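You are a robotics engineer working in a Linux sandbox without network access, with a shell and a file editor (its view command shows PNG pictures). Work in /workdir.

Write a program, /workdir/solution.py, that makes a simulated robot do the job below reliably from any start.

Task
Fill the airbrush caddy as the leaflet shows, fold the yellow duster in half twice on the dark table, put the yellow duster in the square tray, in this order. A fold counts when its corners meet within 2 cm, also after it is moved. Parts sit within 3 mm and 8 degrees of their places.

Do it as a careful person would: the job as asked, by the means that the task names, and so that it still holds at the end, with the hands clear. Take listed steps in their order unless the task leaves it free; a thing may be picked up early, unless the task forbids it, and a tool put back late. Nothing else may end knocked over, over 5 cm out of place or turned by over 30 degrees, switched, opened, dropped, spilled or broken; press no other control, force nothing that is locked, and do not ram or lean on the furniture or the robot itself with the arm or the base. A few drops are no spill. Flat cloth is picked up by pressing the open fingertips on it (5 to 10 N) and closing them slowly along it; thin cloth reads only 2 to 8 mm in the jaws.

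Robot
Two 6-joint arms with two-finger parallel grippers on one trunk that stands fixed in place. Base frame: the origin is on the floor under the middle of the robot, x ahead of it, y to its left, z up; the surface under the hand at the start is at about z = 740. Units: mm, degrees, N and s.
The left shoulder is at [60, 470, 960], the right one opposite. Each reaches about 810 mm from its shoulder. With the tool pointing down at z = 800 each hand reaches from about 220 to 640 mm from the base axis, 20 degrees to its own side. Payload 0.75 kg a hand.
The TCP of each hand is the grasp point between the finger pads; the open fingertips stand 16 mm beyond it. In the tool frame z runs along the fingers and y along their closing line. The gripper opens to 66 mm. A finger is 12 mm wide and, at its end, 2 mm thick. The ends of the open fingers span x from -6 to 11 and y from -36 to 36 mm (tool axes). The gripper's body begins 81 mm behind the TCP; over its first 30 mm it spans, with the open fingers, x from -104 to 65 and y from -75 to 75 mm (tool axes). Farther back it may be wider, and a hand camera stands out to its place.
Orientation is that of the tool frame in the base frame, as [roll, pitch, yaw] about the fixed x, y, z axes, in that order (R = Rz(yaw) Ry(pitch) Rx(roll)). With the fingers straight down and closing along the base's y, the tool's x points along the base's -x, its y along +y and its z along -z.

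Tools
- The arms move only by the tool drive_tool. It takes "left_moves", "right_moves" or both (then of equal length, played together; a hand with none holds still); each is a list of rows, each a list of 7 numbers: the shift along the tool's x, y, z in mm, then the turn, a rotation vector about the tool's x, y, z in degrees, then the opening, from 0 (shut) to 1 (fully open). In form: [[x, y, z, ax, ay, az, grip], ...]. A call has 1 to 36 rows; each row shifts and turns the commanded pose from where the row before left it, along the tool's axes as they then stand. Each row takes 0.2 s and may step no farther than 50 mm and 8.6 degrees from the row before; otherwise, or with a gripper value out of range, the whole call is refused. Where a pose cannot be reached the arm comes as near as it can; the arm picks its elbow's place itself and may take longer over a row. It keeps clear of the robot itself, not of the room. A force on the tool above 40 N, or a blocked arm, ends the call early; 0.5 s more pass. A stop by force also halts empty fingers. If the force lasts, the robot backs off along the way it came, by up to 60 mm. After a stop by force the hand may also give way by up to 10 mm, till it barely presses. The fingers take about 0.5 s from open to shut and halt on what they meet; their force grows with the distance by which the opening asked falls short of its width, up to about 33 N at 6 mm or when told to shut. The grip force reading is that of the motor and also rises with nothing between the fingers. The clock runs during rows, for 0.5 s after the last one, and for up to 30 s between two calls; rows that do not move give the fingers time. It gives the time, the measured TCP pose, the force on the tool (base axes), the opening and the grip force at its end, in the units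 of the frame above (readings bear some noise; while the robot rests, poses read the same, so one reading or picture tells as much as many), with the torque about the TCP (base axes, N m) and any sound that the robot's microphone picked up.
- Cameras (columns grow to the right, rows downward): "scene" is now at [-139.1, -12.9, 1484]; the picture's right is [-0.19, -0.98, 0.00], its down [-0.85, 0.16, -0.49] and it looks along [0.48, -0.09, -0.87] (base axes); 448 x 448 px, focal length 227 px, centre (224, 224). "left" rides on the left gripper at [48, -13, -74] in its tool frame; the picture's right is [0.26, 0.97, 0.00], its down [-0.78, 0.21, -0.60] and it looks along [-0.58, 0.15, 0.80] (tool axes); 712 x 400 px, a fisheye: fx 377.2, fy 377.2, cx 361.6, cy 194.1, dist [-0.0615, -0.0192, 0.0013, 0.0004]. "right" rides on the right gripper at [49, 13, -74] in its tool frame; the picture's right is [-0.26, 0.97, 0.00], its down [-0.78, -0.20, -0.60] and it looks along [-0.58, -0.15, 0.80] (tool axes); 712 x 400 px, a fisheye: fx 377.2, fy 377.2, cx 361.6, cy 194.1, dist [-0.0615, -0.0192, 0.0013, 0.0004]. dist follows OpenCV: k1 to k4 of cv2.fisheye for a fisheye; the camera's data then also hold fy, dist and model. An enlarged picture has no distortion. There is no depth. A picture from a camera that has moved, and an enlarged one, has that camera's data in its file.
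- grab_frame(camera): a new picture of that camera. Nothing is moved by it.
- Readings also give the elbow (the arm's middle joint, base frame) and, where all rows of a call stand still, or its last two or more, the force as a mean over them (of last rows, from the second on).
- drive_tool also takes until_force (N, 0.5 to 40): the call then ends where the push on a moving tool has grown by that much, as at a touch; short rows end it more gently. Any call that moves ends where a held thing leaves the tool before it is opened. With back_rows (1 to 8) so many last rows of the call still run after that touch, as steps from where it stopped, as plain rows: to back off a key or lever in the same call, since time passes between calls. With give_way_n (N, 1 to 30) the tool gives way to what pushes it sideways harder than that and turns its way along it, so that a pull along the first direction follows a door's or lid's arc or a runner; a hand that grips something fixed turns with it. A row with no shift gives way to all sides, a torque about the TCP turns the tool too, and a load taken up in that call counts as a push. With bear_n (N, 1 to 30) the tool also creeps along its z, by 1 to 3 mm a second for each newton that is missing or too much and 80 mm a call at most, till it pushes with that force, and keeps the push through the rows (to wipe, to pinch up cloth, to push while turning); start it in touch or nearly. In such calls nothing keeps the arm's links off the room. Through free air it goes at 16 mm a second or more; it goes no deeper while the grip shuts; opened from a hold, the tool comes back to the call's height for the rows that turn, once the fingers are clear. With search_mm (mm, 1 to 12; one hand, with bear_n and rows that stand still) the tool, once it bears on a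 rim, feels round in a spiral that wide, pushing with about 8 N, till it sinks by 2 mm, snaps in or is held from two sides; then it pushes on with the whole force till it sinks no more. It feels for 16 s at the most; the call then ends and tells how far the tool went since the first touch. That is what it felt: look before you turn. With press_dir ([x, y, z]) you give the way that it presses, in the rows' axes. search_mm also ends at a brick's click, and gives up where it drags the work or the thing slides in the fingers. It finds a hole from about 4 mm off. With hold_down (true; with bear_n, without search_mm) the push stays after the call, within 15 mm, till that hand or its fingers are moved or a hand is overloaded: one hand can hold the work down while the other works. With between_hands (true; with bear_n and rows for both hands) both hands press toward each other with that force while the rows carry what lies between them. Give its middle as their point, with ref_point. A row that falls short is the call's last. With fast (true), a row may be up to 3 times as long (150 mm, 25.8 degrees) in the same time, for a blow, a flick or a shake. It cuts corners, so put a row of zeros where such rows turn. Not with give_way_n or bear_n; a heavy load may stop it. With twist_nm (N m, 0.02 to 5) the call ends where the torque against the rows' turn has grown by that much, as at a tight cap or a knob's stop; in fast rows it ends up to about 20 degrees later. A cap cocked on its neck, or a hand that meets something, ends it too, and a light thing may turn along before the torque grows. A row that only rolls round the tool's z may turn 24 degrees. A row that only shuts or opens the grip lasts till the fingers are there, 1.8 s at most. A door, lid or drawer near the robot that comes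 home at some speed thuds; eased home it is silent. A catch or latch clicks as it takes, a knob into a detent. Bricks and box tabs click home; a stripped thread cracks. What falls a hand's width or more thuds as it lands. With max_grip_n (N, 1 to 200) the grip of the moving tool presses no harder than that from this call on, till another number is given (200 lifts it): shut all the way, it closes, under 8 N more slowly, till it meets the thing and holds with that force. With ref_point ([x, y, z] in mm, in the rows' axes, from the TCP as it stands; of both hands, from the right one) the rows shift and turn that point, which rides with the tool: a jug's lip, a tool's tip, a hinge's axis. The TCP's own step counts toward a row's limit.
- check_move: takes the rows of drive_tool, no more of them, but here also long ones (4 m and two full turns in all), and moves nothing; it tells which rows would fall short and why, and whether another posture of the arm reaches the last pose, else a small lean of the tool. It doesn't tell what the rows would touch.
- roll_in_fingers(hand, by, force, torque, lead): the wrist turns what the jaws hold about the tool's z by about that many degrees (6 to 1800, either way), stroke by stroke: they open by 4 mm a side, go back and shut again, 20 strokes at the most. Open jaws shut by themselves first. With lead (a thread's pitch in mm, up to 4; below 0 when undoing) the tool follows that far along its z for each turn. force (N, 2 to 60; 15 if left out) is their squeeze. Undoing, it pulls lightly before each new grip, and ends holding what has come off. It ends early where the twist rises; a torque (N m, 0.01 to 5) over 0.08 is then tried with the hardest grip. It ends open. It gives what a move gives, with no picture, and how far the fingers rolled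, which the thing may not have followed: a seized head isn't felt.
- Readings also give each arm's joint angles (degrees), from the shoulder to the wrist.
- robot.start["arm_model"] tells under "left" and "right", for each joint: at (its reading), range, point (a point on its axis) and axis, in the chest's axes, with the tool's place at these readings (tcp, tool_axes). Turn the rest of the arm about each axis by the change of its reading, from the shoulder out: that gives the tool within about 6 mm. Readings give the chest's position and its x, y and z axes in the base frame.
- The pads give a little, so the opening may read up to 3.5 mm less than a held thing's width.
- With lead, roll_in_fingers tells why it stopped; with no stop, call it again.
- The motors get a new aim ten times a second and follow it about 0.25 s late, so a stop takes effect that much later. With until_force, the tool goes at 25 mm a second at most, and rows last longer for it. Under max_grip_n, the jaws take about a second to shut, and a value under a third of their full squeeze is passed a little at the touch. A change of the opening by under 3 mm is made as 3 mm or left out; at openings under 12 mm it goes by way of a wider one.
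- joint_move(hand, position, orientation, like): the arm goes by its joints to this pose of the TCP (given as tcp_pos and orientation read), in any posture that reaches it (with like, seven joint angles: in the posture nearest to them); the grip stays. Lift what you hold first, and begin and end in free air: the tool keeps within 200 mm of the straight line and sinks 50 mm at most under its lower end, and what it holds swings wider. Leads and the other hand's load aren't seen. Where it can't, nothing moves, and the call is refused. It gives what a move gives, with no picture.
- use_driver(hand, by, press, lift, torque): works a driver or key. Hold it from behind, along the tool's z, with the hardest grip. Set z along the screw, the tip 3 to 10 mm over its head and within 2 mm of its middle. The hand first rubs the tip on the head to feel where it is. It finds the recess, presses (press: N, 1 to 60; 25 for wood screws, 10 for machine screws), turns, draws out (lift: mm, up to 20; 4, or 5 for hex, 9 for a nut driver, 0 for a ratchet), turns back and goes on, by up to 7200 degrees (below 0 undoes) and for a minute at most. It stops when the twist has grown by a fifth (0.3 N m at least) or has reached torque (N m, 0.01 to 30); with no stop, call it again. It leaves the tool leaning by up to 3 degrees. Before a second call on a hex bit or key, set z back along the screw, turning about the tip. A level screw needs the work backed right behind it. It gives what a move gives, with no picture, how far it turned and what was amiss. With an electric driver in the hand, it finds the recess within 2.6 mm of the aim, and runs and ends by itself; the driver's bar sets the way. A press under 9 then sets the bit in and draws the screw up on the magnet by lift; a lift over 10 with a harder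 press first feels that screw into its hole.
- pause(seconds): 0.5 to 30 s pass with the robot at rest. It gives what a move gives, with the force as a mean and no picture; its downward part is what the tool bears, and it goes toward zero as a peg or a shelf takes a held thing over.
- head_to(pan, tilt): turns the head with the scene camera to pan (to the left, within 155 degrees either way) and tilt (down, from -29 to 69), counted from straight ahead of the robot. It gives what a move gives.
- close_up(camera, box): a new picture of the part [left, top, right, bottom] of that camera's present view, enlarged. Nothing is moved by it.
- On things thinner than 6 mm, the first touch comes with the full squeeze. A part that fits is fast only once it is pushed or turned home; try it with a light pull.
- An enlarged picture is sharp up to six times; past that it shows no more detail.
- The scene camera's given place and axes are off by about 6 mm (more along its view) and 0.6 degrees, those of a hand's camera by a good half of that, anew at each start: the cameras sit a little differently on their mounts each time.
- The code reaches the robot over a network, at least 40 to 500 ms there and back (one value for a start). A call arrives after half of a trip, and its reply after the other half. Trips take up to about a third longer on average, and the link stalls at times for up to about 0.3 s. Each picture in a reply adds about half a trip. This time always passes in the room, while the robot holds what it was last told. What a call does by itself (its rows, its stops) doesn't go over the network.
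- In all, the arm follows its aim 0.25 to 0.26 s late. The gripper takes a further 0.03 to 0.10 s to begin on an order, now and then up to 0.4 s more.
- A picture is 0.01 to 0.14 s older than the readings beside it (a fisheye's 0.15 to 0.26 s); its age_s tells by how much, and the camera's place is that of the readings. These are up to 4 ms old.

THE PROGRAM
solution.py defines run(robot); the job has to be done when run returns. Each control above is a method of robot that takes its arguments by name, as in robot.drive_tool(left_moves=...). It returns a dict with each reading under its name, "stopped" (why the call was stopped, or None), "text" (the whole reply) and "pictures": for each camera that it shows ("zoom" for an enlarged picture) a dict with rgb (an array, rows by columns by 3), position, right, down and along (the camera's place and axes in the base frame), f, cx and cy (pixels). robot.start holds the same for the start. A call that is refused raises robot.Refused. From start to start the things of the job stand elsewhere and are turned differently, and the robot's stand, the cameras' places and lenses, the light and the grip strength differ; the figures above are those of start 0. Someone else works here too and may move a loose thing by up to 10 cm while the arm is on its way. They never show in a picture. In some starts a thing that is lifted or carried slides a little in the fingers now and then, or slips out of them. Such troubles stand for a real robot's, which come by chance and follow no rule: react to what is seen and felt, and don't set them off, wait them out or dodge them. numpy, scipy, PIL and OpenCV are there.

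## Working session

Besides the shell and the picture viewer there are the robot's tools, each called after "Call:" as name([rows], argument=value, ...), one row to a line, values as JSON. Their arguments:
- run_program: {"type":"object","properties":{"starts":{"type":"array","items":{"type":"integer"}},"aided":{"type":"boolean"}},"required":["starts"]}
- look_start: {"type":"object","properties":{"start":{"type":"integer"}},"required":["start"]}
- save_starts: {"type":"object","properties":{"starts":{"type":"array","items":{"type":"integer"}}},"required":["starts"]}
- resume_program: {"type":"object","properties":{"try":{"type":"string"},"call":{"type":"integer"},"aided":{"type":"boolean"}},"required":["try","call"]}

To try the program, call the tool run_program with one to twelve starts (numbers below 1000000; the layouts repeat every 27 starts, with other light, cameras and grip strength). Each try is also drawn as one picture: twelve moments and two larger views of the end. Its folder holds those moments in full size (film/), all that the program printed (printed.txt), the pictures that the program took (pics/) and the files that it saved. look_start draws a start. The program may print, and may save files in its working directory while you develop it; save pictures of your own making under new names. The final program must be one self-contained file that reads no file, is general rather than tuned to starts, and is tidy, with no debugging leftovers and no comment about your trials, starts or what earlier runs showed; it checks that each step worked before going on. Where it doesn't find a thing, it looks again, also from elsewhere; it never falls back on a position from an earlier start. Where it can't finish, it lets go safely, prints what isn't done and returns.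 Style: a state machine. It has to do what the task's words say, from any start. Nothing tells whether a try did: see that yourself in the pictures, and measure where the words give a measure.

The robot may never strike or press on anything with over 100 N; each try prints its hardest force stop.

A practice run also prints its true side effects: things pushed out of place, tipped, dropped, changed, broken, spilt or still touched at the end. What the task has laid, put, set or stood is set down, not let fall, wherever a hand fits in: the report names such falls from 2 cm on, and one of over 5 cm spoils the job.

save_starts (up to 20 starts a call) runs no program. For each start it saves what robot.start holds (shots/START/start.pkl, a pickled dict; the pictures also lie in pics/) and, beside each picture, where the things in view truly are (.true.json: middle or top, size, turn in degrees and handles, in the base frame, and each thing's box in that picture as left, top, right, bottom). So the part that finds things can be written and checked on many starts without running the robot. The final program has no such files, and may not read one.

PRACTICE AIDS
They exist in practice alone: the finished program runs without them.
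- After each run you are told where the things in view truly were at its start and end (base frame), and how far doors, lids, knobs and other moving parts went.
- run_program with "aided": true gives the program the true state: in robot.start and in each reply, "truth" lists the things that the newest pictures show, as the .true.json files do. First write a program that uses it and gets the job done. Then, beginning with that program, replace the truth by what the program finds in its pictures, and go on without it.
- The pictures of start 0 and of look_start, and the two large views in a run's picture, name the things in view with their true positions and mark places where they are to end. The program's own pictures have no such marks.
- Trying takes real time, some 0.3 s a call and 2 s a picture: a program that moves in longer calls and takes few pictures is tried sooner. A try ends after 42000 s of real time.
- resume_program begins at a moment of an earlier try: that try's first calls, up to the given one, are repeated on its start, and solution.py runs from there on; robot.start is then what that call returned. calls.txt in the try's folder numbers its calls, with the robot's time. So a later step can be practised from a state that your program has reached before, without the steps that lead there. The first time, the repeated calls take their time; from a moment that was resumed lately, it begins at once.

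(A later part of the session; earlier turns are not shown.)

```bash
cd /workdir; cat src/70_cloth.py
```

```text
# ------------------------------------------------------ handling the duster

TIP = np.array([3.5, 0, Fingers.TIP])       # the middle of the fingertips
P = dict(force=3, gap=(0, 5, -3, 0, 5), shift=3, roll=(0, 0, 0, 0, 0), most=22, opening=(0, 35, 34, 0, 44), tilt=(0, 2, 1, 0, 8), inset=(0, 13, 20, 0, 0), lead=(0, 14, 27, 0, 0), beyond=(0, -4, 3, 0, 0), stretch=4, drop=9, iron=-3, wedge=(0, 1, 1), room=36, tow=42, retry=3.2, cameras=1)  # dev
def probe(*a): pass  # dev
record, seen, _job, _stage = probe, probe, [0], ['']  # dev


def tips_at(rotation, point):
    """Tool poses that have the fingertips at a point, for a rotation or a stack of them."""
    T = np.tile(np.eye(4), rotation.shape[:-2] + (1, 1))
    T[..., :3, :3], T[..., :3, 3] = rotation, point - rotation @ TIP
    return T


def tips(arm):
    return carry(arm.T, TIP)


def at_height(points, height):
    """Points moved to a height over the table."""
    return points * (1, 1, 0) + Z * (TABLE_Z + height)


class Pinch:
    """One or two hands that hold an edge of the duster. Their fingers close along `ahead`, the way that the
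    edge faces; `sides` tells for each hand whether its camera is to the left (1) or to the right (-1) of that.
    Points are rows, one for each hand."""
    LEANS = np.arange(-48, 49, 4.0)

    def __init__(self, world, sides, ahead, leans, layers, cameras=1):
        self.world, self.arms, self.sides, self.ahead = world, list(sides), np.array(list(sides.values())), ahead
        self.attitudes, self.leans, self.layers, self.cameras = None, np.array(leans, float), layers, cameras
        self.opening, self.tilt, self.inset, self.gap = P['opening'][layers], P['tilt'][layers], P['inset'][layers], P['gap'][layers]
        self.tab = self.opening - self.gap - 4      # how much of the cloth is in the fingers
        self.onward = Z * 35        # how much farther the hands have to be able to go from a stance

    @property
    def across(self):
        return np.cross(Z, self.ahead)

    @property
    def outward(self):
        return np.outer(self.sides, self.across)

    @property
    def poses(self):
        return np.array([arm.T for arm in self.arms])

    @property
    def points(self):
        return np.array([tips(arm) for arm in self.arms])

    def reverse(self):
        """Call the opposite direction ahead."""
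        self.ahead, self.attitudes, self.sides, self.leans = -self.ahead, -self.attitudes, -self.sides, -self.leans

    def stance(self, points, tilt=0, play=20):
        """Tool poses with the fingertips at the points: in reach, clear of each other and near to the last ones.
        They may lean sideways, and differ by about `play` from the wished tilt, which puts the wrist ahead."""
        attitudes = np.array(list(itertools.product(self.LEANS, self.LEANS if play else [tilt])))
        rotations = turn(Z * bearing(self.ahead)) @ hinge(Y, attitudes[:, 1]) @ hinge(X, attitudes[:, 0])
        ranked = []
        for index, (arm, point) in enumerate(zip(self.arms, points)):
            poses = tips_at(rotations @ pointing(-90 * self.sides[index] * self.cameras), point)
            cost = (((attitudes - (self.leans[index], tilt)) / (12, play or 1)) ** 2).sum(1)
            cost += posture_cost(arm, poses) + posture_cost(arm, shifted(poses, self.onward))
            if self.attitudes is not None:
                cost += (((attitudes - self.attitudes[index]) / 20) ** 2).sum(1)
            order, cloud = np.argsort(cost)[:min(150, np.isfinite(cost).sum())], hand_cloud(arm, max(arm.opening, 10))
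            if len(order):
                gap = self.world.clearance(shifted(poses[order], Z * 6), cloud, off_walls=8)
                cost[order] += np.maximum(8 - gap, 0) ** 2 / 8
                order = order[gap > 2.5]
            ranked.append([(cost[k], attitudes[k], poses[k], carry(poses[k], cloud)) for k in order])
        for choice in sorted(itertools.product(*ranked), key=lambda choice: sum(option[0] for option in choice))[:3000]:
            _, attitudes, poses, clouds = zip(*choice)
            if len(clouds) == 1 or cKDTree(clouds[0]).query(clouds[1], distance_upper_bound=22)[0].min() > 22:
                self.attitudes = np.array(attitudes)
                return np.array(poses)
        raise Trouble('the hands do not reach the duster')

    def through(self, stances, pace=0.4, opening=None, free=True):
        """Take the hands through stances, without a halt between them."""
        tip = pose(position=TIP)
        ways = np.array([self.poses, *stances]).swapaxes(0, 1) @ tip
        twists = np.array([list(map(twist_between, way, way[1:])) for way in ways])
        marks = np.r_[0, np.cumsum(np.maximum(norm(twists[..., :3]) / 45, norm(twists[..., 3:]) / 8).max(0) + 0.01)]
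        shares = np.interp(eased(int(2 + 1.5 * marks[-1] / pace)) * marks[-1], marks, np.arange(len(marks)))
        legs = np.minimum(shares.astype(int), len(stances) - 1)
        drive({arm: arm.route(np.array([twisted(way[leg], twist[leg] * (share - leg)) for leg, share in zip(legs, shares)]) @ inverse(tip))
               for arm, way, twist in zip(self.arms, ways, twists)}, opening, free)
        note('through', self.attitudes.ravel(), *[np.r_[tips(arm) - way[-1, :3, 3], arm.opening] for arm, way in zip(self.arms, ways)])  # dev

    def way_to(self, start, end, turned=0, play=20):
        """Stances from one set of points to another, whose line and the fingers turn by an angle on the way."""
        count = int(max(norm(end - start).max() / 45, abs(turned) / 12)) + 1
        stances, spokes = [], start - start.mean(0)
        rest = end - start.mean(0) - spokes @ turn(Z * turned).T
        for share in np.arange(1, count + 1) / count:
            self.ahead = turn(Z * turned / count) @ self.ahead
            stances.append(self.stance(start.mean(0) + spokes @ turn(Z * turned * share).T + rest * share, play=play))
        return stances

    def go(self, *waypoints, turned=0, play=20, pace=0.4):
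        """Take the fingertips through sets of points; on the last leg they turn by an angle."""
        stops = [self.points, *waypoints]
        self.through([stance for start, end in zip(stops, waypoints)
                      for stance in self.way_to(start, end, turned * (end is waypoints[-1]), play)], pace)
        self.check_hold()

    def settle(self, points, within=2):
        settle(dict(zip(self.arms, points)), TIP, within, 2, 1)

    def check_hold(self):
        if min(arm.opening for arm in self.arms) < 0.4:
            raise Trouble('the duster is not in the fingers')

    def standing(self, T, point, opening, finger=1):
        """A tool pose, shifted so that the fingertip ahead (1) or behind (-1) stands with its inner edge at a point."""
        side = finger * np.sign(T[:3, 1] @ self.ahead)
        T = tips_at(T[:3, :3], point - T[:3, 1] * side * opening / 2)
        sole = carry(T, [(x, side * (opening / 2 + y), Fingers.TIP) for x in (-2, 9) for y in (0, 2)])
        return shifted(T, Z * (point[2] - sole[:, 2].min()))

    def footing(self, edges):
        """Tool poses with the open fingers astride points of the edge, the one ahead just outside of it."""
        middles = at_height(edges + self.ahead * (self.gap - self.opening / 2), 2 + self.opening / 2 * np.sin(self.tilt * RAD))
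        return np.array([self.standing(T, at_height(edge + self.ahead * self.gap, 0), self.opening)
                         for T, edge in zip(self.stance(middles, self.tilt, 0), edges)])

    def edge_seen(self, arm, edge, outward):
        """Where exactly to take the edge, as the hand camera sees it."""
        edge = at_height(edge, self.layers)
        view = arm.look(frame_at(edge, 40))
        before = edge  # dev
        if self.inset:
            edge = cloth_corner(view, edge + outward * self.inset, self.ahead + outward) - outward * self.inset
        offsets = cloth_rim(view, edge) - edge
        beyond = (offsets @ self.ahead)[abs(offsets @ outward) < 9].max(initial=-99)
        mark(view, 'edge', [before, edge, edge + self.ahead * beyond]); note('edge', arm.name, edge + self.ahead * beyond - before)  # dev
        if abs(beyond) > 30:
            raise Trouble("the duster's edge is not where it was seen")
        return edge + self.ahead * beyond

    def take(self, points):
        """Pinch the edge at points, or just inside of them where they are corners, and lift it a little."""
        edges = points - self.outward * self.inset
        footing = self.footing(edges)
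        for arm, T in zip(self.arms, shifted(footing, self.outward * 14 - footing[:, :3, 2] * 40)):
            travel(self.world, arm, T, arm.WIDEST)
        edges = np.array([self.edge_seen(*each) for each in zip(self.arms, edges, self.outward)])
        over = shifted(self.footing(edges), Z * (8 + self.layers))
        self.through([shifted(over, Z)], 0.3, self.opening)
        for arm, T in zip(self.arms, over):
            arm.settle(T, TIP, tries=0)
        self.settle((over @ np.r_[TIP, 1])[:, :3], 1.2)
        self.leans, self.span = self.attitudes[:, 0], norm(edges[0] - edges[-1])
        probe('before', self.arms[:1], dict(edges=edges))  # dev
        self.scoop(at_height(edges + self.ahead * self.gap, 2 * (self.gap < 0)))
        self.through([shifted(self.poses, Z * 20)], 0.15, 0, False)
        probe('held', self.arms)  # dev
        self.onward = Z * 5
        self.check_hold()

    def left_behind(self, arm, outward):
        """The share of yellow on the table under a raised corner."""
        patch = at_height(tips(arm) + [self.ahead * ahead + outward * out for ahead in range(0, 15, 2) for out in range(-6, 11, 2)], 2)
        view = arm.look(frame_at(patch.mean(0), 45))
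        mark(view, 'under', patch[[0, 8, -9, -1]])  # dev
        return Colours(sample(view.sharp, view.project(patch)) / View.EDGE_WEIGHTS - view.balance).yellowness.mean()

    def pressing(self, arm, poses):
        return arm.route(np.array(poses)) + arm.spring(-Z * P['force'], poses[-1])

    def scoop(self, starts):
        """Press the fingertips down and close them slowly; the one ahead goes the whole way and raises the edge."""
        widths = np.r_[np.linspace(self.opening, 0, int(self.opening / 3.3) + 1), 0, 0]
        tilts = np.clip(np.arctan2(P['roll'][self.layers], widths) / RAD, self.tilt, P['most']) - self.tilt
        poses = {arm: [self.standing(pose(turn(self.across * tilt)) @ arm.T, start - self.ahead * (self.opening - max(width, 3)), width)
                       for width, tilt in zip(widths, tilts)]
                 for arm, start in zip(self.arms, starts)}
        row = 0
        for _ in range(3):
            drive({arm: np.vstack([arm.route(straight(arm.T, poses[arm][row], count=3)), self.pressing(arm, poses[arm][row:row + 1])])
                   for arm in self.arms}, free=False, max_grip_n=200)
            note('press', *[np.r_[tips(arm) - carry(poses[arm][row], TIP), arm.read('wrist_force')] for arm in self.arms])  # dev
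            if not drive({arm: self.pressing(arm, poses[arm][row + 1:]) for arm in self.arms}, widths[row + 1:], False, True):
                break
            row = min(np.argmax(widths < min(arm.opening for arm in self.arms) + 1), len(widths) - 2)
        note('closed', *[np.r_[tips(arm) - carry(poses[arm][-1], TIP), arm.read('wrist_force'), arm.opening, arm.read('grasp_force')] for arm in self.arms])  # dev

    def over(self, corners, short, height):
        """Where the fingertips are when the held corners are a little short of others, with the edge just taut."""
        points = at_height(corners - self.outward * self.inset - self.ahead * (self.tab + short) + X * P['shift'] * (self.layers == 1), height)
        return points.mean(0) + unit(points - points.mean(0)) * (self.span + P['stretch']) / 2

    def corners_seen(self, corners):
        """The corners that lie ahead, as far as the hand cameras see them."""
        corners = at_height(corners, self.layers)
        for index, (arm, outward) in enumerate(zip(self.arms, self.outward)):
            view = arm.look(frame_at(corners[index], 45))
            before = corners[index].copy()  # dev
            try:
                corners[index] = cloth_corner(view, corners[index], self.ahead + outward)
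            except Trouble:
                note('corner not seen', arm.name)  # dev
                pass
            mark(view, 'corner', [before, corners[index]]); note('corner', arm.name, corners[index], corners[index] - before)  # dev
        return corners

    def lay_on(self, corners, radius):
        """Bring the held corners down on the ones that lie ahead, let go and smooth them.
        The layers do not slide on each other: where the corners end is decided as the fold closes."""
        thickness, lead = 4 * self.layers, P['lead'][self.layers]
        corners = self.corners_seen(corners)
        self.go(self.over(corners, radius - self.tab, radius - self.tab + 2), self.over(corners, 90 - lead, thickness + 85), play=12, pace=0.3)
        corners = self.corners_seen(corners)
        if self.layers == 1:
            self.ahead = unit(np.cross(self.sides @ corners, Z))
        self.onward = self.ahead * 24 + Z * 10
        for height in (66, 40):
            goals = self.over(corners, height - lead, thickness + height)
            self.go(goals, play=8, pace=0.12)
            if height > 50:
                self.settle(goals)
            probe(f'at {height}', self.arms[:1], dict(corners=corners, goals=goals))  # dev
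        corners = self.corners_seen(corners)
        goals = self.over(corners, -P['beyond'][self.layers], thickness + P['drop'])
        self.go(goals + Z * 3 - self.ahead * 2, play=8, pace=0.15)
        self.settle(goals)
        probe('laid', self.arms, dict(corners=corners, goals=goals))  # dev
        self.let_go()
        (self.flatten if P['wedge'][self.layers] else self.smooth)(corners)
        self.leave()

    def flatten(self, corners):
        """Push over the kink that the fingers have left in the edge, and press it down."""
        for inset in self.inset + np.array([2, 12, 22]):
            spots = at_height(corners - self.outward * inset, 4 * self.layers + 2)
            with suppress(Trouble):
                *way, ends = [self.stance(spots - self.ahead * back + Z * up, play=10) for back, up in ((26, 26), (26, 15), (18, 6), (5, 0))]
                break
        else:
            return
        self.through(way[:1], 0.3, 0)
        self.through(way[1:2], 0.2)
        self.settle((way[1] @ np.r_[TIP, 1])[:, :3], 3)
        drive({arm: np.vstack([arm.route(np.concatenate([straight(arm.T, near, count=3), straight(near, end, count=3)])),
                               self.pressing(arm, [shifted(end, -Z * 2)] * 3)])
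               for arm, near, end in zip(self.arms, way[2], ends)}, free=False)
        note('pressed', *[np.r_[tips(arm) - carry(end, TIP), arm.read('wrist_force')] for arm, end in zip(self.arms, ends)])  # dev
        probe('stroked', self.arms)  # dev
        self.through([shifted(self.poses, Z * 25)], 0.2, free=False)
        probe('smoothed', self.arms)  # dev

    def let_go(self):
        """Open the finger ahead, so that the edge falls that way."""
        widths = np.linspace(8, 44, 5)
        ways = [np.array([shifted(T, (Z * abs(T[2, 1]) + self.ahead) * (width - 4) / 2) for width in widths]) for T in self.poses]
        drive({arm: arm.route(way) for arm, way in zip(self.arms, ways)}, widths, False)
        self.onward = Z * 5
        self.through([shifted(self.poses, Z * 18)], 0.2)
        probe('opened', self.arms)  # dev

    def smooth(self, corners):
        """Hold the cloth down with one fingertip, and stroke the kink out of its edge with the other."""
        anchors = at_height(corners - self.outward * 12 - self.ahead * 42, 4 * self.layers)
        stance, widths = self.stance(anchors + self.ahead * 12 + Z * 6, P['iron'], 0), np.linspace(6, 52, 9)
        ways = [[self.standing(T, anchor, width, -1) for width in widths] for T, anchor in zip(stance, anchors)]
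        starts = np.array([way[0] for way in ways])
        self.through([shifted(starts, Z * 26)], 0.3, 6)
        self.through([shifted(starts, Z * 6)], 0.2)
        drive({arm: np.vstack([arm.route(straight(arm.T, way[0], count=2)), self.pressing(arm, [way[0], *way, way[-1]])])
               for arm, way in zip(self.arms, ways)}, np.r_[6, 6, 6, widths, widths[-1]], False)
        note('stroked', *[np.r_[tips(arm) - carry(way[-1], TIP), arm.read('wrist_force'), np.arcsin(arm.T[2, 1]) / RAD] for arm, way in zip(self.arms, ways)])  # dev
        probe('stroked', self.arms)  # dev
        self.through([shifted(self.poses, Z * 25)], 0.2, free=False)
        probe('smoothed', self.arms)  # dev

    def slide(self, start, shift):
        """Press the shut fingers on the cloth and draw it over the table."""
        (arm,), (T,) = self.arms, self.stance(at_height(start, 2 * self.layers)[None])
        travel(self.world, arm, shifted(T, Z * 30), 0)
        arm.move(shifted(T, Z * 6), pace=0.3)
        arm.follow(np.vstack([arm.route(straight(arm.T, T, count=2)), self.pressing(arm, [T, *straight(T, shifted(T, shift), 0.15)])]), free=False)
        self.through([shifted(self.poses, Z * 30)], 0.2, free=False)

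    def leave(self):
        up = self.points + Z * 30
        aside = up + Z * 30 + [Y * 70 * arm.side for arm in self.arms]
        self.through(self.way_to(self.points, up, play=8) + self.way_to(up, aside, play=8))


def fold_once(world, left, right):
    """Take the duster up by its near edge, turn it, lay half of it down and the other half on that."""
    near_right, far_right, far_left, near_left = world.duster.corners
    span = (near_right + near_left - far_right - far_left) / 2
    length, width = norm(span), norm(near_left - near_right)
    x = max(world.table_edge + 12 + width / 2, 422)
    lowest, highest = world.tray.middle[1] + 105 + (P['room'] if x < 480 else 12) + length / 4, world.board_edge - 18 - length / 4
    middle = np.array([x, np.clip(-110, lowest, highest), 0])
    pinch = Pinch(world, {left: -1, right: 1}, unit(span), (20, 4), 1)
    pinch.take(np.array([near_left, near_right]))

    hang = length - pinch.tab
    spokes, edge = np.outer((-1, 1), X) * pinch.span / 2, middle + Y * length / 4
    start, turned = pinch.points, wrap(-90 - bearing(pinch.ahead))
    high = at_height(edge + Y * 15, hang + 20)
    pinch.go(at_height(start, 110), high - X * 40 + spokes @ turn(-Z * turned).T, high + spokes, turned=turned)
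    probe('turned')  # dev
    pinch.go(at_height(edge - Y * 25 + spokes, hang - 18), at_height(edge - Y * (length / 2 + 8) + spokes, length / 2 - 18), pace=0.3)
    pinch.reverse()
    probe('half down', (), dict(edge=edge))  # dev
    pinch.lay_on(at_height(edge + pinch.outward * width / 2, 1), length / 2)


def fold_again(world, left, right):
    """Turn the near end of the halved duster over onto its far end."""
    near_right, far_right, far_left, near_left = world.duster.corners
    span = (near_right + near_left - far_right - far_left) / 2
    pinch = Pinch(world, {left: -1, right: 1}, unit(span), (24, -12) if P['cameras'] < 0 else (28, -20), 2, P['cameras'])
    pinch.take(np.array([near_left, near_right]))
    pinch.go(at_height(pinch.points, 55), play=8, pace=0.25)
    under = pinch.left_behind(left, pinch.outward[0])
    note('under', under); record(_job[0], '2 taken')  # dev
    if under > 0.5:
        pinch.go(at_height(pinch.points + pinch.ahead * 6, 14), play=8, pace=0.25)
        pinch.let_go()
        pinch.leave()
        raise Trouble('only one layer is in the fingers')
    pinch.reverse()
    back = np.clip(pinch.points[:, 0].mean() - max(world.table_edge - 5, 300), 0, 60)
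    pinch.go(at_height(pinch.points - pinch.ahead * back, norm(span) / 2 - 18), pace=0.3)
    probe('risen')  # dev
    pinch.lay_on(np.array([far_left, far_right]) - pinch.ahead * (55 + back), norm(span) / 2)


def stow(world, left, right):
    """Take the folded duster by a fold and draw it into the tray."""
    tray, (near_right, far_right, far_left, near_left) = world.tray, world.duster.corners
    span = (near_right + far_right - far_left - near_left) / 2
    pinch = Pinch(world, {right: -1}, unit(span), (0,), 4)
    edge = world.duster.edge_near((near_right + far_right) / 2, pinch.ahead)
    room = tray.distance(at_height(edge, 15)[None])[0]
    note('room', room)  # dev
    if room < 28:
        return pinch.slide(world.duster.middle - pinch.ahead * 35, pinch.ahead * (room - 40))
    pinch.take(edge[None])
    turned = (bearing(tray.T[:3, 0]) - bearing(span) + 45) % 90 - 45
    ahead = turn(Z * turned) @ pinch.ahead
    goal = at_height(tray.middle + ahead * (norm(span) / 2 - pinch.tab + 4), Tray.FLOOR + 16)[None]
    pinch.go(at_height(pinch.points, P['tow']), at_height(goal - ahead * 40, P['tow']), turned=turned, pace=0.3)
    probe('over tray')  # dev
    pinch.go(goal, play=12, pace=0.25)
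    probe('laid', pinch.arms)  # dev
    pinch.let_go()
    pinch.leave()
```

```bash
cd /workdir; cat src/10_geometry.py src/40_arm.py
```

```text
"""Fill the airbrush caddy, fold the duster twice and lay it in the tray.

Units are mm and degrees. A pose is a 4x4 matrix. A twist is a shift and a
rotation vector, in world axes, about the origin of the pose it applies to.
The world is the robot's base frame as the levelled scene camera sees it.
"""
import itertools
import re
from collections import Counter
from contextlib import suppress

import cv2
import numpy as np
from scipy.linalg import block_diag
from scipy.spatial import cKDTree
from scipy.spatial.transform import Rotation

cv2.setNumThreads(1)

X, Y, Z = np.eye(3)
RAD = np.pi / 180


# ---------------------------------------------------------------- geometry

def norm(v):
    return np.linalg.norm(v, axis=-1)


def unit(v):
    v = np.asarray(v, float)
    return v / np.maximum(norm(v), 1e-9)[..., None]


def turn(vector):
    return cv2.Rodrigues(np.asarray(vector, float) * RAD)[0]


def turn_of(matrix):
    return Rotation.from_matrix(matrix).as_rotvec() / RAD


def angle(a, b):
    return np.arccos(np.clip(unit(a) @ unit(b), -1, 1)) / RAD


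def bearing(v):
    return np.arctan2(v[1], v[0]) / RAD


def towards(heading):
    return np.array([np.cos(heading * RAD), np.sin(heading * RAD), 0.0])


def wrap(degrees):
    return (degrees + 180) % 360 - 180


def pose(rotation=None, position=(0, 0, 0)):
    T = np.eye(4)
    if rotation is not None:
        T[:3, :3] = rotation
    T[:3, 3] = position
    return T


def inverse(T):
    return pose(T[:3, :3].T, -T[:3, :3].T @ T[:3, 3])


def carry(T, points):
    return np.asarray(points) @ T[:3, :3].T + T[:3, 3]


def shifted(T, shift):
    T = T.copy()
    T[..., :3, 3] += shift
    return T


def twisted(T, twist):
    T = shifted(T, twist[:3])
    T[..., :3, :3] = turn(twist[3:]) @ T[..., :3, :3]
    return T


def twist_between(A, B):
    return np.r_[B[:3, 3] - A[:3, 3], turn_of(B[:3, :3] @ A[:3, :3].T)]


def lever(arm):
    """The matrix that restates a twist about a point `arm` away."""
    M = np.eye(6)
    M[:3, 3:] = np.cross(np.eye(3), arm).T * RAD
    return M


def swing(a, b):
    """The shortest rotation that takes direction a to direction b."""
    axis = np.cross(a, b)
    if norm(axis) < 1e-6:
        axis = np.cross(a, X if abs(unit(a)[0]) < 0.7 else Y)
    return turn(unit(axis) * angle(a, b))


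def spread(shift, tilt, axes=None):
    """Covariance of a twist from standard deviations along the given axes."""
    B = np.diag(np.r_[np.ones(3) * shift, np.ones(3) * tilt])
    if axes is not None:
        B = np.kron(np.eye(2), axes) @ B
    return B @ B.T


def pointing(heading, lean=0.0):
    """Tool axes: fingers down, then leaning towards a heading, camera behind."""
    return turn(Z * heading) @ turn(-Y * lean) @ np.diag([-1.0, 1.0, -1.0])


# -------------------------------------------------------------------- arms

class Trouble(Exception):
    """A step did not work as planned."""


class Link:
    """The robot's controls and its newest readings."""

    def __init__(self, robot):
        self.robot, self.readings = robot, robot.start

    def call(self, control, **arguments):
        try:
            reply = getattr(self.robot, control)(**arguments)
        except self.robot.Refused as refusal:
            raise Trouble(f'{control} was refused: {refusal}') from refusal
        if 'left_tcp_pos' in reply:
            self.readings = reply
        return reply


def hinge(axis, degrees):
    """Rotations about one base axis, for any array of angles."""
    cross = np.cross(np.eye(3), axis)
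    radians = np.asarray(degrees)[..., None, None] * RAD
    return np.eye(3) + np.sin(radians) * cross + (1 - np.cos(radians)) * cross @ cross


class Chain:
    """An arm's kinematics as its motors read them. Works on stacks of poses and of joint angles."""
    UPPER_ARM, FOREARM, HAND = np.array([59.55, 0, 300]), 300.0, 199.74

    def __init__(self, side):
        self.side, self.shoulder = side, np.array([60, 470 * side, 960.0])

    def forward(self, q):
        q = np.moveaxis(q, -1, 0)
        upper = hinge(Z, -self.side * q[0]) @ hinge(Y, q[1])
        fore = upper @ hinge(Y, q[2])
        tool = fore @ hinge(Z, -self.side * q[3]) @ hinge(Y, q[4]) @ hinge(Z, -self.side * q[5])
        T = np.tile(np.eye(4), q.shape[1:] + (1, 1))
        T[..., :3, :3] = tool
        T[..., :3, 3] = self.shoulder + upper @ self.UPPER_ARM + fore[..., 2] * self.FOREARM + tool[..., 2] * self.HAND
        return T

    def joints(self, T):
        """Joint angles with the elbow up; the elbow is straight where the pose is out of reach."""
        x, y, z = np.moveaxis(T[..., :3, 3] - T[..., :3, 2] * self.HAND - self.shoulder, -1, 0)
        upper, crook = norm(self.UPPER_ARM), np.arctan2(self.UPPER_ARM[0], self.UPPER_ARM[2])
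        cosine = (x * x + y * y + z * z - upper ** 2 - self.FOREARM ** 2) / (2 * upper * self.FOREARM)
        bend = np.arccos(np.clip(cosine, -1, 1))
        lift = np.arctan2(np.hypot(x, y), z) - np.arctan2(self.FOREARM * np.sin(bend), upper + self.FOREARM * np.cos(bend))
        swivel = np.arctan2(y, x)
        wrist = hinge(Y, -(lift + bend) / RAD) @ hinge(Z, -swivel / RAD) @ T[..., :3, :3]
        return np.stack([-self.side * swivel, lift - crook, bend + crook,
                         -self.side * np.arctan2(wrist[..., 1, 2], wrist[..., 0, 2]),
                         np.arccos(np.clip(wrist[..., 2, 2], -1, 1)),
                         -self.side * np.arctan2(wrist[..., 2, 1], -wrist[..., 2, 0])], -1) / RAD


class Calibration:
    """A Kalman filter for how the true hand and its camera lie off the readings."""
    OFFSET, SAG, BASE, MOUNT, LOCAL = slice(0, 6), slice(6, 12), slice(12, 18), slice(18, 24), slice(24, 30)
    LOCAL_DOUBT = spread(1.5, 0.3)

    def __init__(self, chain, mount):
        self.chain, self.mount, self.state = chain, mount, np.zeros(30)
        self.doubt = block_diag(np.eye(6) * 2.0 ** 2, np.eye(6) * 0.6 ** 2, spread([7, 7, 3], [0.25, 0.25, 0.7]),
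                                spread([2.2, 2.2, 5.5], 0.35, mount[:3, :3]), self.LOCAL_DOUBT)

    def bend(self, q, state):
        """What the true joint angles have over the read ones: offsets, and sag under the arm's weight."""
        _, upper, elbow, roll, pitch, _ = np.moveaxis(q * RAD, -1, 0)
        fore = upper + elbow
        loads = [0 * fore, 0.6 * (np.sin(upper + 0.2) + np.sin(fore)), np.sin(fore),
                 np.sin(fore) * np.sin(roll) * np.sin(pitch),
                 np.cos(fore) * np.sin(pitch) + np.sin(fore) * np.cos(roll) * np.cos(pitch), 0 * fore]
        return state[self.OFFSET] + state[self.SAG] * np.stack(loads, -1)

    def base(self, state):
        shoulder = pose(position=self.chain.shoulder)
        return twisted(shoulder, state[self.BASE]) @ inverse(shoulder)

    def tool(self, q, state=None):
        state = self.state if state is None else state
        return twisted(self.base(state) @ self.chain.forward(q + self.bend(q, state)), state[self.LOCAL])

    def joints(self, T):
        true = self.chain.joints(inverse(self.base(self.state)) @ twisted(T, -self.state[self.LOCAL]))
        return true - self.bend(true - self.bend(true, self.state), self.state)

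    def camera(self, q, state=None):
        state = self.state if state is None else state
        return self.tool(q, state) @ twisted(self.mount, state[self.MOUNT])

    def sensitivity(self, apparent):
        """How the state changes `apparent(state)`, a pose."""
        now = apparent(self.state)
        return np.array([twist_between(now, apparent(self.state + 0.01 * e)) / 0.01 for e in np.eye(30)]).T

    def learn(self, H, doubt, twist, information):
        """Take in that a thing, expected with covariance `doubt`, was seen off by `twist`."""
        weight = np.linalg.inv(doubt)
        gain = self.doubt @ H.T @ weight
        self.state = self.state - gain @ twist
        self.doubt = self.doubt - gain @ (doubt - np.linalg.inv(weight + information)) @ gain.T

    def wander(self, travel):
        """The error that the joint model leaves changes as the arm moves."""
        keep = np.ones(30)
        keep[self.LOCAL] = np.exp(-travel / 400 - 0.002)
        self.state, self.doubt = self.state * keep, self.doubt * np.outer(keep, keep)
        self.doubt[self.LOCAL, self.LOCAL] += self.LOCAL_DOUBT * (1 - keep[-1] ** 2)


def eased(count):
    t = np.arange(1, count + 1) / count
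    return t * t * (3 - 2 * t)


def row_count(A, B, pace):
    """How many rows an eased move takes at a share of the top speed."""
    twist = twist_between(A, B)
    return int(np.ceil(1 + 1.5 * max(norm(twist[:3]) / 45, norm(twist[3:]) / 8) / pace))


def straight(A, B, pace=0.6, count=None):
    twist = twist_between(A, B)
    return np.array([twisted(A, twist * t) for t in eased(count or row_count(A, B, pace))])


class Arm:
    """One arm. Poses are true tool poses in the world; routes are lists of read joint angles."""
    LOWEST = np.array([-150, -90, 19, -160, 8, -172])
    HIGHEST = np.array([150, 68.5, 165, 160, 122, 172])
    STIFFNESS = np.array([1.4, 1.4, 1.4, 1.4, 1.4, 1.4])     # N m per degree
    WIDEST, LEAST_STEP = 66.0, 0.025

    def __init__(self, link, name):
        self.link, self.name, self.side = link, name, 1 if name == 'left' else -1
        self.chain = Chain(self.side)
        self.lens = link.robot.start['pictures'][name]
        self.calibration = Calibration(self.chain, inverse(self.read_pose()) @ camera_pose(self.lens))
        self.calibrated, self.knows_duster, self.last_look = False, False, self.q
        # Friction: what each joint reads over its command after moving down (row 0) or up (row 1).
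        self.lag = np.array([[0.3, 1.8, 1.1, 0.25, 0.15, 0.35], [-0.3, 0.2, 0.1, -0.25, -0.15, -0.35]])
        self.aim, self.aim_known = self.chain.forward(self.q - self.lag.mean(0)), False
        self.grip, self.held, self.parked = 1.0, None, False
        self.tones = np.float32([5.25, -0.04, 0])

    def read(self, key):
        return self.link.readings[f'{self.name}_{key}']

    def read_pose(self):
        return pose(Rotation.from_euler('xyz', self.read('orientation'), degrees=True).as_matrix(), self.read('tcp_pos'))

    @property
    def q(self):
        coarse = np.delete(np.array(self.read('joint angles'), float), 2)
        fine = self.chain.joints(self.read_pose())
        return fine if abs(fine - coarse).max() < 2 else coarse

    @property
    def T(self):
        return self.calibration.tool(self.q)

    def uncertainty(self, T):
        """The standard deviation of the tool's place at a pose, in mm."""
        q = self.calibration.joints(T)
        H = self.calibration.sensitivity(lambda state: self.calibration.tool(q, state))[:3]
        return np.sqrt(np.linalg.eigvalsh(H @ self.calibration.doubt @ H.T)[-1])

    @property
    def opening(self):
        return self.read('opening')

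    def margin(self, q):
        """Degrees to the nearest limit of each joint."""
        return np.minimum(q - self.LOWEST, self.HIGHEST - q)

    def route(self, poses):
        q = self.calibration.joints(poses)
        if self.margin(q).min() < -1.4 or abs(np.diff(np.vstack([self.q, q]), axis=0)).max() > 60:
            raise Trouble('a pose is out of reach')
        return q

    def aims(self, route):
        """Commanded poses that lead the joints along a route in spite of their friction."""
        lag, before, out = self.q - self.chain.joints(self.aim), self.q, []
        for q in route:
            moving = abs(q - before) > self.LEAST_STEP
            lag = np.where(moving, self.lag[(q > before) * 1, np.arange(6)], lag)
            before = np.where(moving, q, before)
            out.append(self.chain.forward(before - lag))
        return out

    def learn_lag(self, before, route):
        """Update the friction estimate from where a free move ended."""
        lag = self.q - self.chain.joints(self.aim)
        steps = np.diff(np.vstack([before, route]), axis=0)
        for joint, asked in enumerate(steps.T):
            tail = np.cumsum(asked[::-1])
            if abs(tail).max() > self.LEAST_STEP:
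                up = int(tail[np.argmax(abs(tail) > self.LEAST_STEP)] > 0)
                change = lag[joint] - self.lag[up, joint]
                self.lag[up, joint] += 0.6 * change
                self.lag[1 - up, joint] += 0.3 * change * (len(route) > 8)
        middle, half = self.lag.mean(0), np.maximum((self.lag[0] - self.lag[1]) / 2, 0.02)
        self.lag = middle + np.outer((1, -1), half)

    def follow(self, route, opening=None, free=True, **options):
        return drive({self: route}, opening, free, **options)

    def move(self, T, opening=None, pace=0.6, free=True, **options):
        """Go straight to a pose."""
        return self.follow(self.route(straight(self.T, T, pace)), opening, free, **options)

    def miss(self, T, point):
        """How far a point of the tool is from where the pose T would put it."""
        return carry(T, point) - carry(self.T, point)

    def settle(self, T, point=(0, 0, 10), within=0.6, tries=3):
        """Correct the pose until a point of the tool is in its place."""
        if norm(twist_between(self.T, T)[3:]) > 1.5:
            self.move(T, pace=0.3)
        settle({self: carry(T, point)}, point, within, tries)

    def nudge(self, point, goal):
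        """A short route that takes a point of the tool to a goal; the wrist, which sticks, is left alone."""
        q, now = self.q, carry(self.T, point)
        J = np.array([carry(self.calibration.tool(q + step), point) - now for step in np.eye(6)[:3]]).T
        step = np.r_[np.linalg.solve(J.T @ J + 0.3 * np.eye(3), J.T @ (goal - now)), 0, 0, 0]
        return q + step * np.array([[0.5], [1]])

    def jump(self, q):
        """Go by joint_move, which also tells the commanded pose anew."""
        aim = self.chain.forward(q - self.lag.mean(0))
        reply = self.link.call('joint_move', hand=self.name, position=aim[:3, 3].tolist(),
                               orientation=Rotation.from_matrix(aim[:3, :3]).as_euler('xyz', degrees=True).tolist(),
                               like=np.insert(q, 2, 0).tolist())
        self.aim, self.aim_known = aim, not reply['stopped']

    def bear(self, force, direction=-Z, rows=3, **options):
        """Stand still and push along a direction with a force."""
        return self.follow([self.q] * rows, free=False, expect_stop=True, bear_n=force,
                           press_dir=(direction @ self.T[:3, :3]).tolist(), **options)

    def spring(self, force, T):
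        """How far the soft joints must be asked beyond a pose to push with a force on what the tool touches there."""
        q = self.calibration.joints(T)
        reach = np.array([self.calibration.tool(q + step)[:3, 3] - T[:3, 3] for step in np.eye(6)]) / RAD / 1000
        return reach @ force / self.STIFFNESS

    def check_hold(self, width):
        if self.opening < width - 6:
            name, self.held = self.held.name, None
            raise Trouble(f'the {name} has slipped from the fingers')

    def set_opening(self, opening, **options):
        self.follow([self.q], opening, False, **options)

    def look(self, points):
        """An enlarged picture of the hand camera that holds the points."""
        self.calibration.wander(abs(self.q - self.last_look) @ (8, 8, 6, 4, 4, 2))
        self.last_look = self.q
        T, lens = self.calibration.camera(self.q), self.lens
        local = carry(inverse(T), points)
        off_axis = np.minimum(np.arctan2(norm(local[:, :2]), local[:, 2]), 1.0)
        radius = off_axis * (1 + np.polyval([*lens['dist'][::-1], 0], off_axis ** 2))
        uv = unit(local[:, :2]) * radius[:, None] * lens['f'] + (lens['cx'], lens['cy'])
        size = np.array(lens['rgb'].shape[1::-1])
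        half = np.minimum(np.clip(np.ptp(uv, axis=0).max() / 2 + 6, 65, 260), size / 2)
        centre = np.clip((uv.min(0) + uv.max(0)) / 2, half, size - half)
        box = np.r_[centre - half, centre + half].astype(int).tolist()
        picture = self.link.call('close_up', camera=self.name, box=box)['pictures']['zoom']
        view = View(picture['rgb'], picture['f'], (picture['cx'], picture['cy']), T,
                    Thing('fingers', Fingers(self.opening), self.T))
        balance(view, self.tones)
        return view

    def observe(self, view, thing, others=(), least=0.5):
        """Find a thing near its expected pose, and learn about the arm from it. Gives the thing as seen, or None."""
        calibration, q = self.calibration, self.q
        seen_from_camera = inverse(view.T) @ thing.T
        H = calibration.sensitivity(lambda state: calibration.camera(q, state) @ seen_from_camera)
        doubt = H @ calibration.doubt @ H.T + thing.doubt
        found = search(thing, view, doubt, others)
        if found.found < least or found.count < 20:
            return None
        if surprise(thing.T, found.T, doubt) < 45:
            calibration.learn(H, doubt, twist_between(thing.T, found.T), found.information / 4)
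        correction = calibration.camera(q) @ inverse(view.T)
        view.T, view.hand = calibration.camera(q), view.hand.at(self.T)
        seen = thing.at(correction @ found.T)
        seen.doubt = np.linalg.inv(np.linalg.inv(thing.doubt) + found.information / 20) + spread(0.7, 0.7)
        return seen

    def find_fingertips(self):
        """Learn where the hand camera sits from the fingertips in its picture."""
        calibration, tips = self.calibration, Thing('fingertips', Fingertips(self.opening), np.eye(4))
        view = self.look(carry(self.T, [(x, y, 16) for x in (-25, 20) for y in (-55, 55)]))
        view.T, view.hand = twisted(calibration.mount, calibration.state[calibration.MOUNT]), None
        H = calibration.sensitivity(lambda state: twisted(calibration.mount, state[calibration.MOUNT]) @ inverse(view.T))
        doubt = H @ calibration.doubt @ H.T + spread(0.15, 0.2)
        found = search(tips, view, doubt)
        if found.found > 0.6:
            calibration.learn(H, doubt, twist_between(tips.T, found.T), found.information / 4)
        return found.found > 0.6


def drive(routes, opening=None, free=True, expect_stop=False, tremble=0, **options):
    """Play routes of equal length for one or both arms. `opening` is one width or one for each row."""
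    arms = list(routes)
    link, before = arms[0].link, [arm.q for arm in arms]
    aims = [arm.aims(routes[arm]) for arm in arms]
    rows = [[] for _ in arms]
    for index, goals in enumerate(zip(*aims)):
        twists = [twist_between(arm.aim, goal) for arm, goal in zip(arms, goals)]
        pieces = int(max(max(norm(twist[:3]) / 49, norm(twist[3:]) / 8.5) for twist in twists)) + 1
        for arm, twist, moves in zip(arms, twists, rows):
            if opening is not None:
                arm.grip = float(np.clip(np.broadcast_to(opening, len(aims[0]))[index] / arm.WIDEST, 0, 1))
            for _ in range(pieces):
                moves.append([*(twist[:3] @ arm.aim[:3, :3] / pieces), *(twist[3:] @ arm.aim[:3, :3] / pieces), arm.grip])
                arm.aim = twisted(arm.aim, twist / pieces)
    for arm, moves in zip(arms, rows):
        moves.append([0, 0, 0, 0, 0, 0, arm.grip])
        arm.parked = False
        for index, row in enumerate(moves[:len(moves) // 2 * 2]):
            row[0] += tremble * (-1) ** index
    calls = np.array_split(np.array(rows), (len(rows[0]) + 35) // 36, axis=1)
    for call in calls:
        try:
            reply = link.call('drive_tool', **options, **{f'{arm.name}_moves': moves.tolist() for arm, moves in zip(arms, call)})
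            short = max(map(float, re.findall(r'short by ([\d.]+) mm', reply['text'])), default=0)
            stopped = reply['stopped'] or (short > 4 and 'a pose was not reached')
        except Trouble as refusal:
            stopped = str(refusal)
        if stopped or 'bear_n' in options:
            for arm in arms:
                arm.aim, arm.aim_known = arm.chain.forward(arm.q - arm.lag.mean(0)), False
        if stopped:
            if expect_stop:
                return stopped
            raise Trouble(f'the move was stopped: {stopped}')
    if free:
        for arm, q in zip(arms, before):
            arm.learn_lag(q, routes[arm])
    return None


def settle(goals, point, within, tries, weights=(1, 1, 0.5)):
    """Correct one or both arms until a point of each tool is at its goal."""
    for _ in range(tries):
        routes = {arm: arm.nudge(point, goal) for arm, goal in goals.items()
                  if norm((goal - carry(arm.T, point)) * weights) >= within}
        if routes:
            drive(routes)
```

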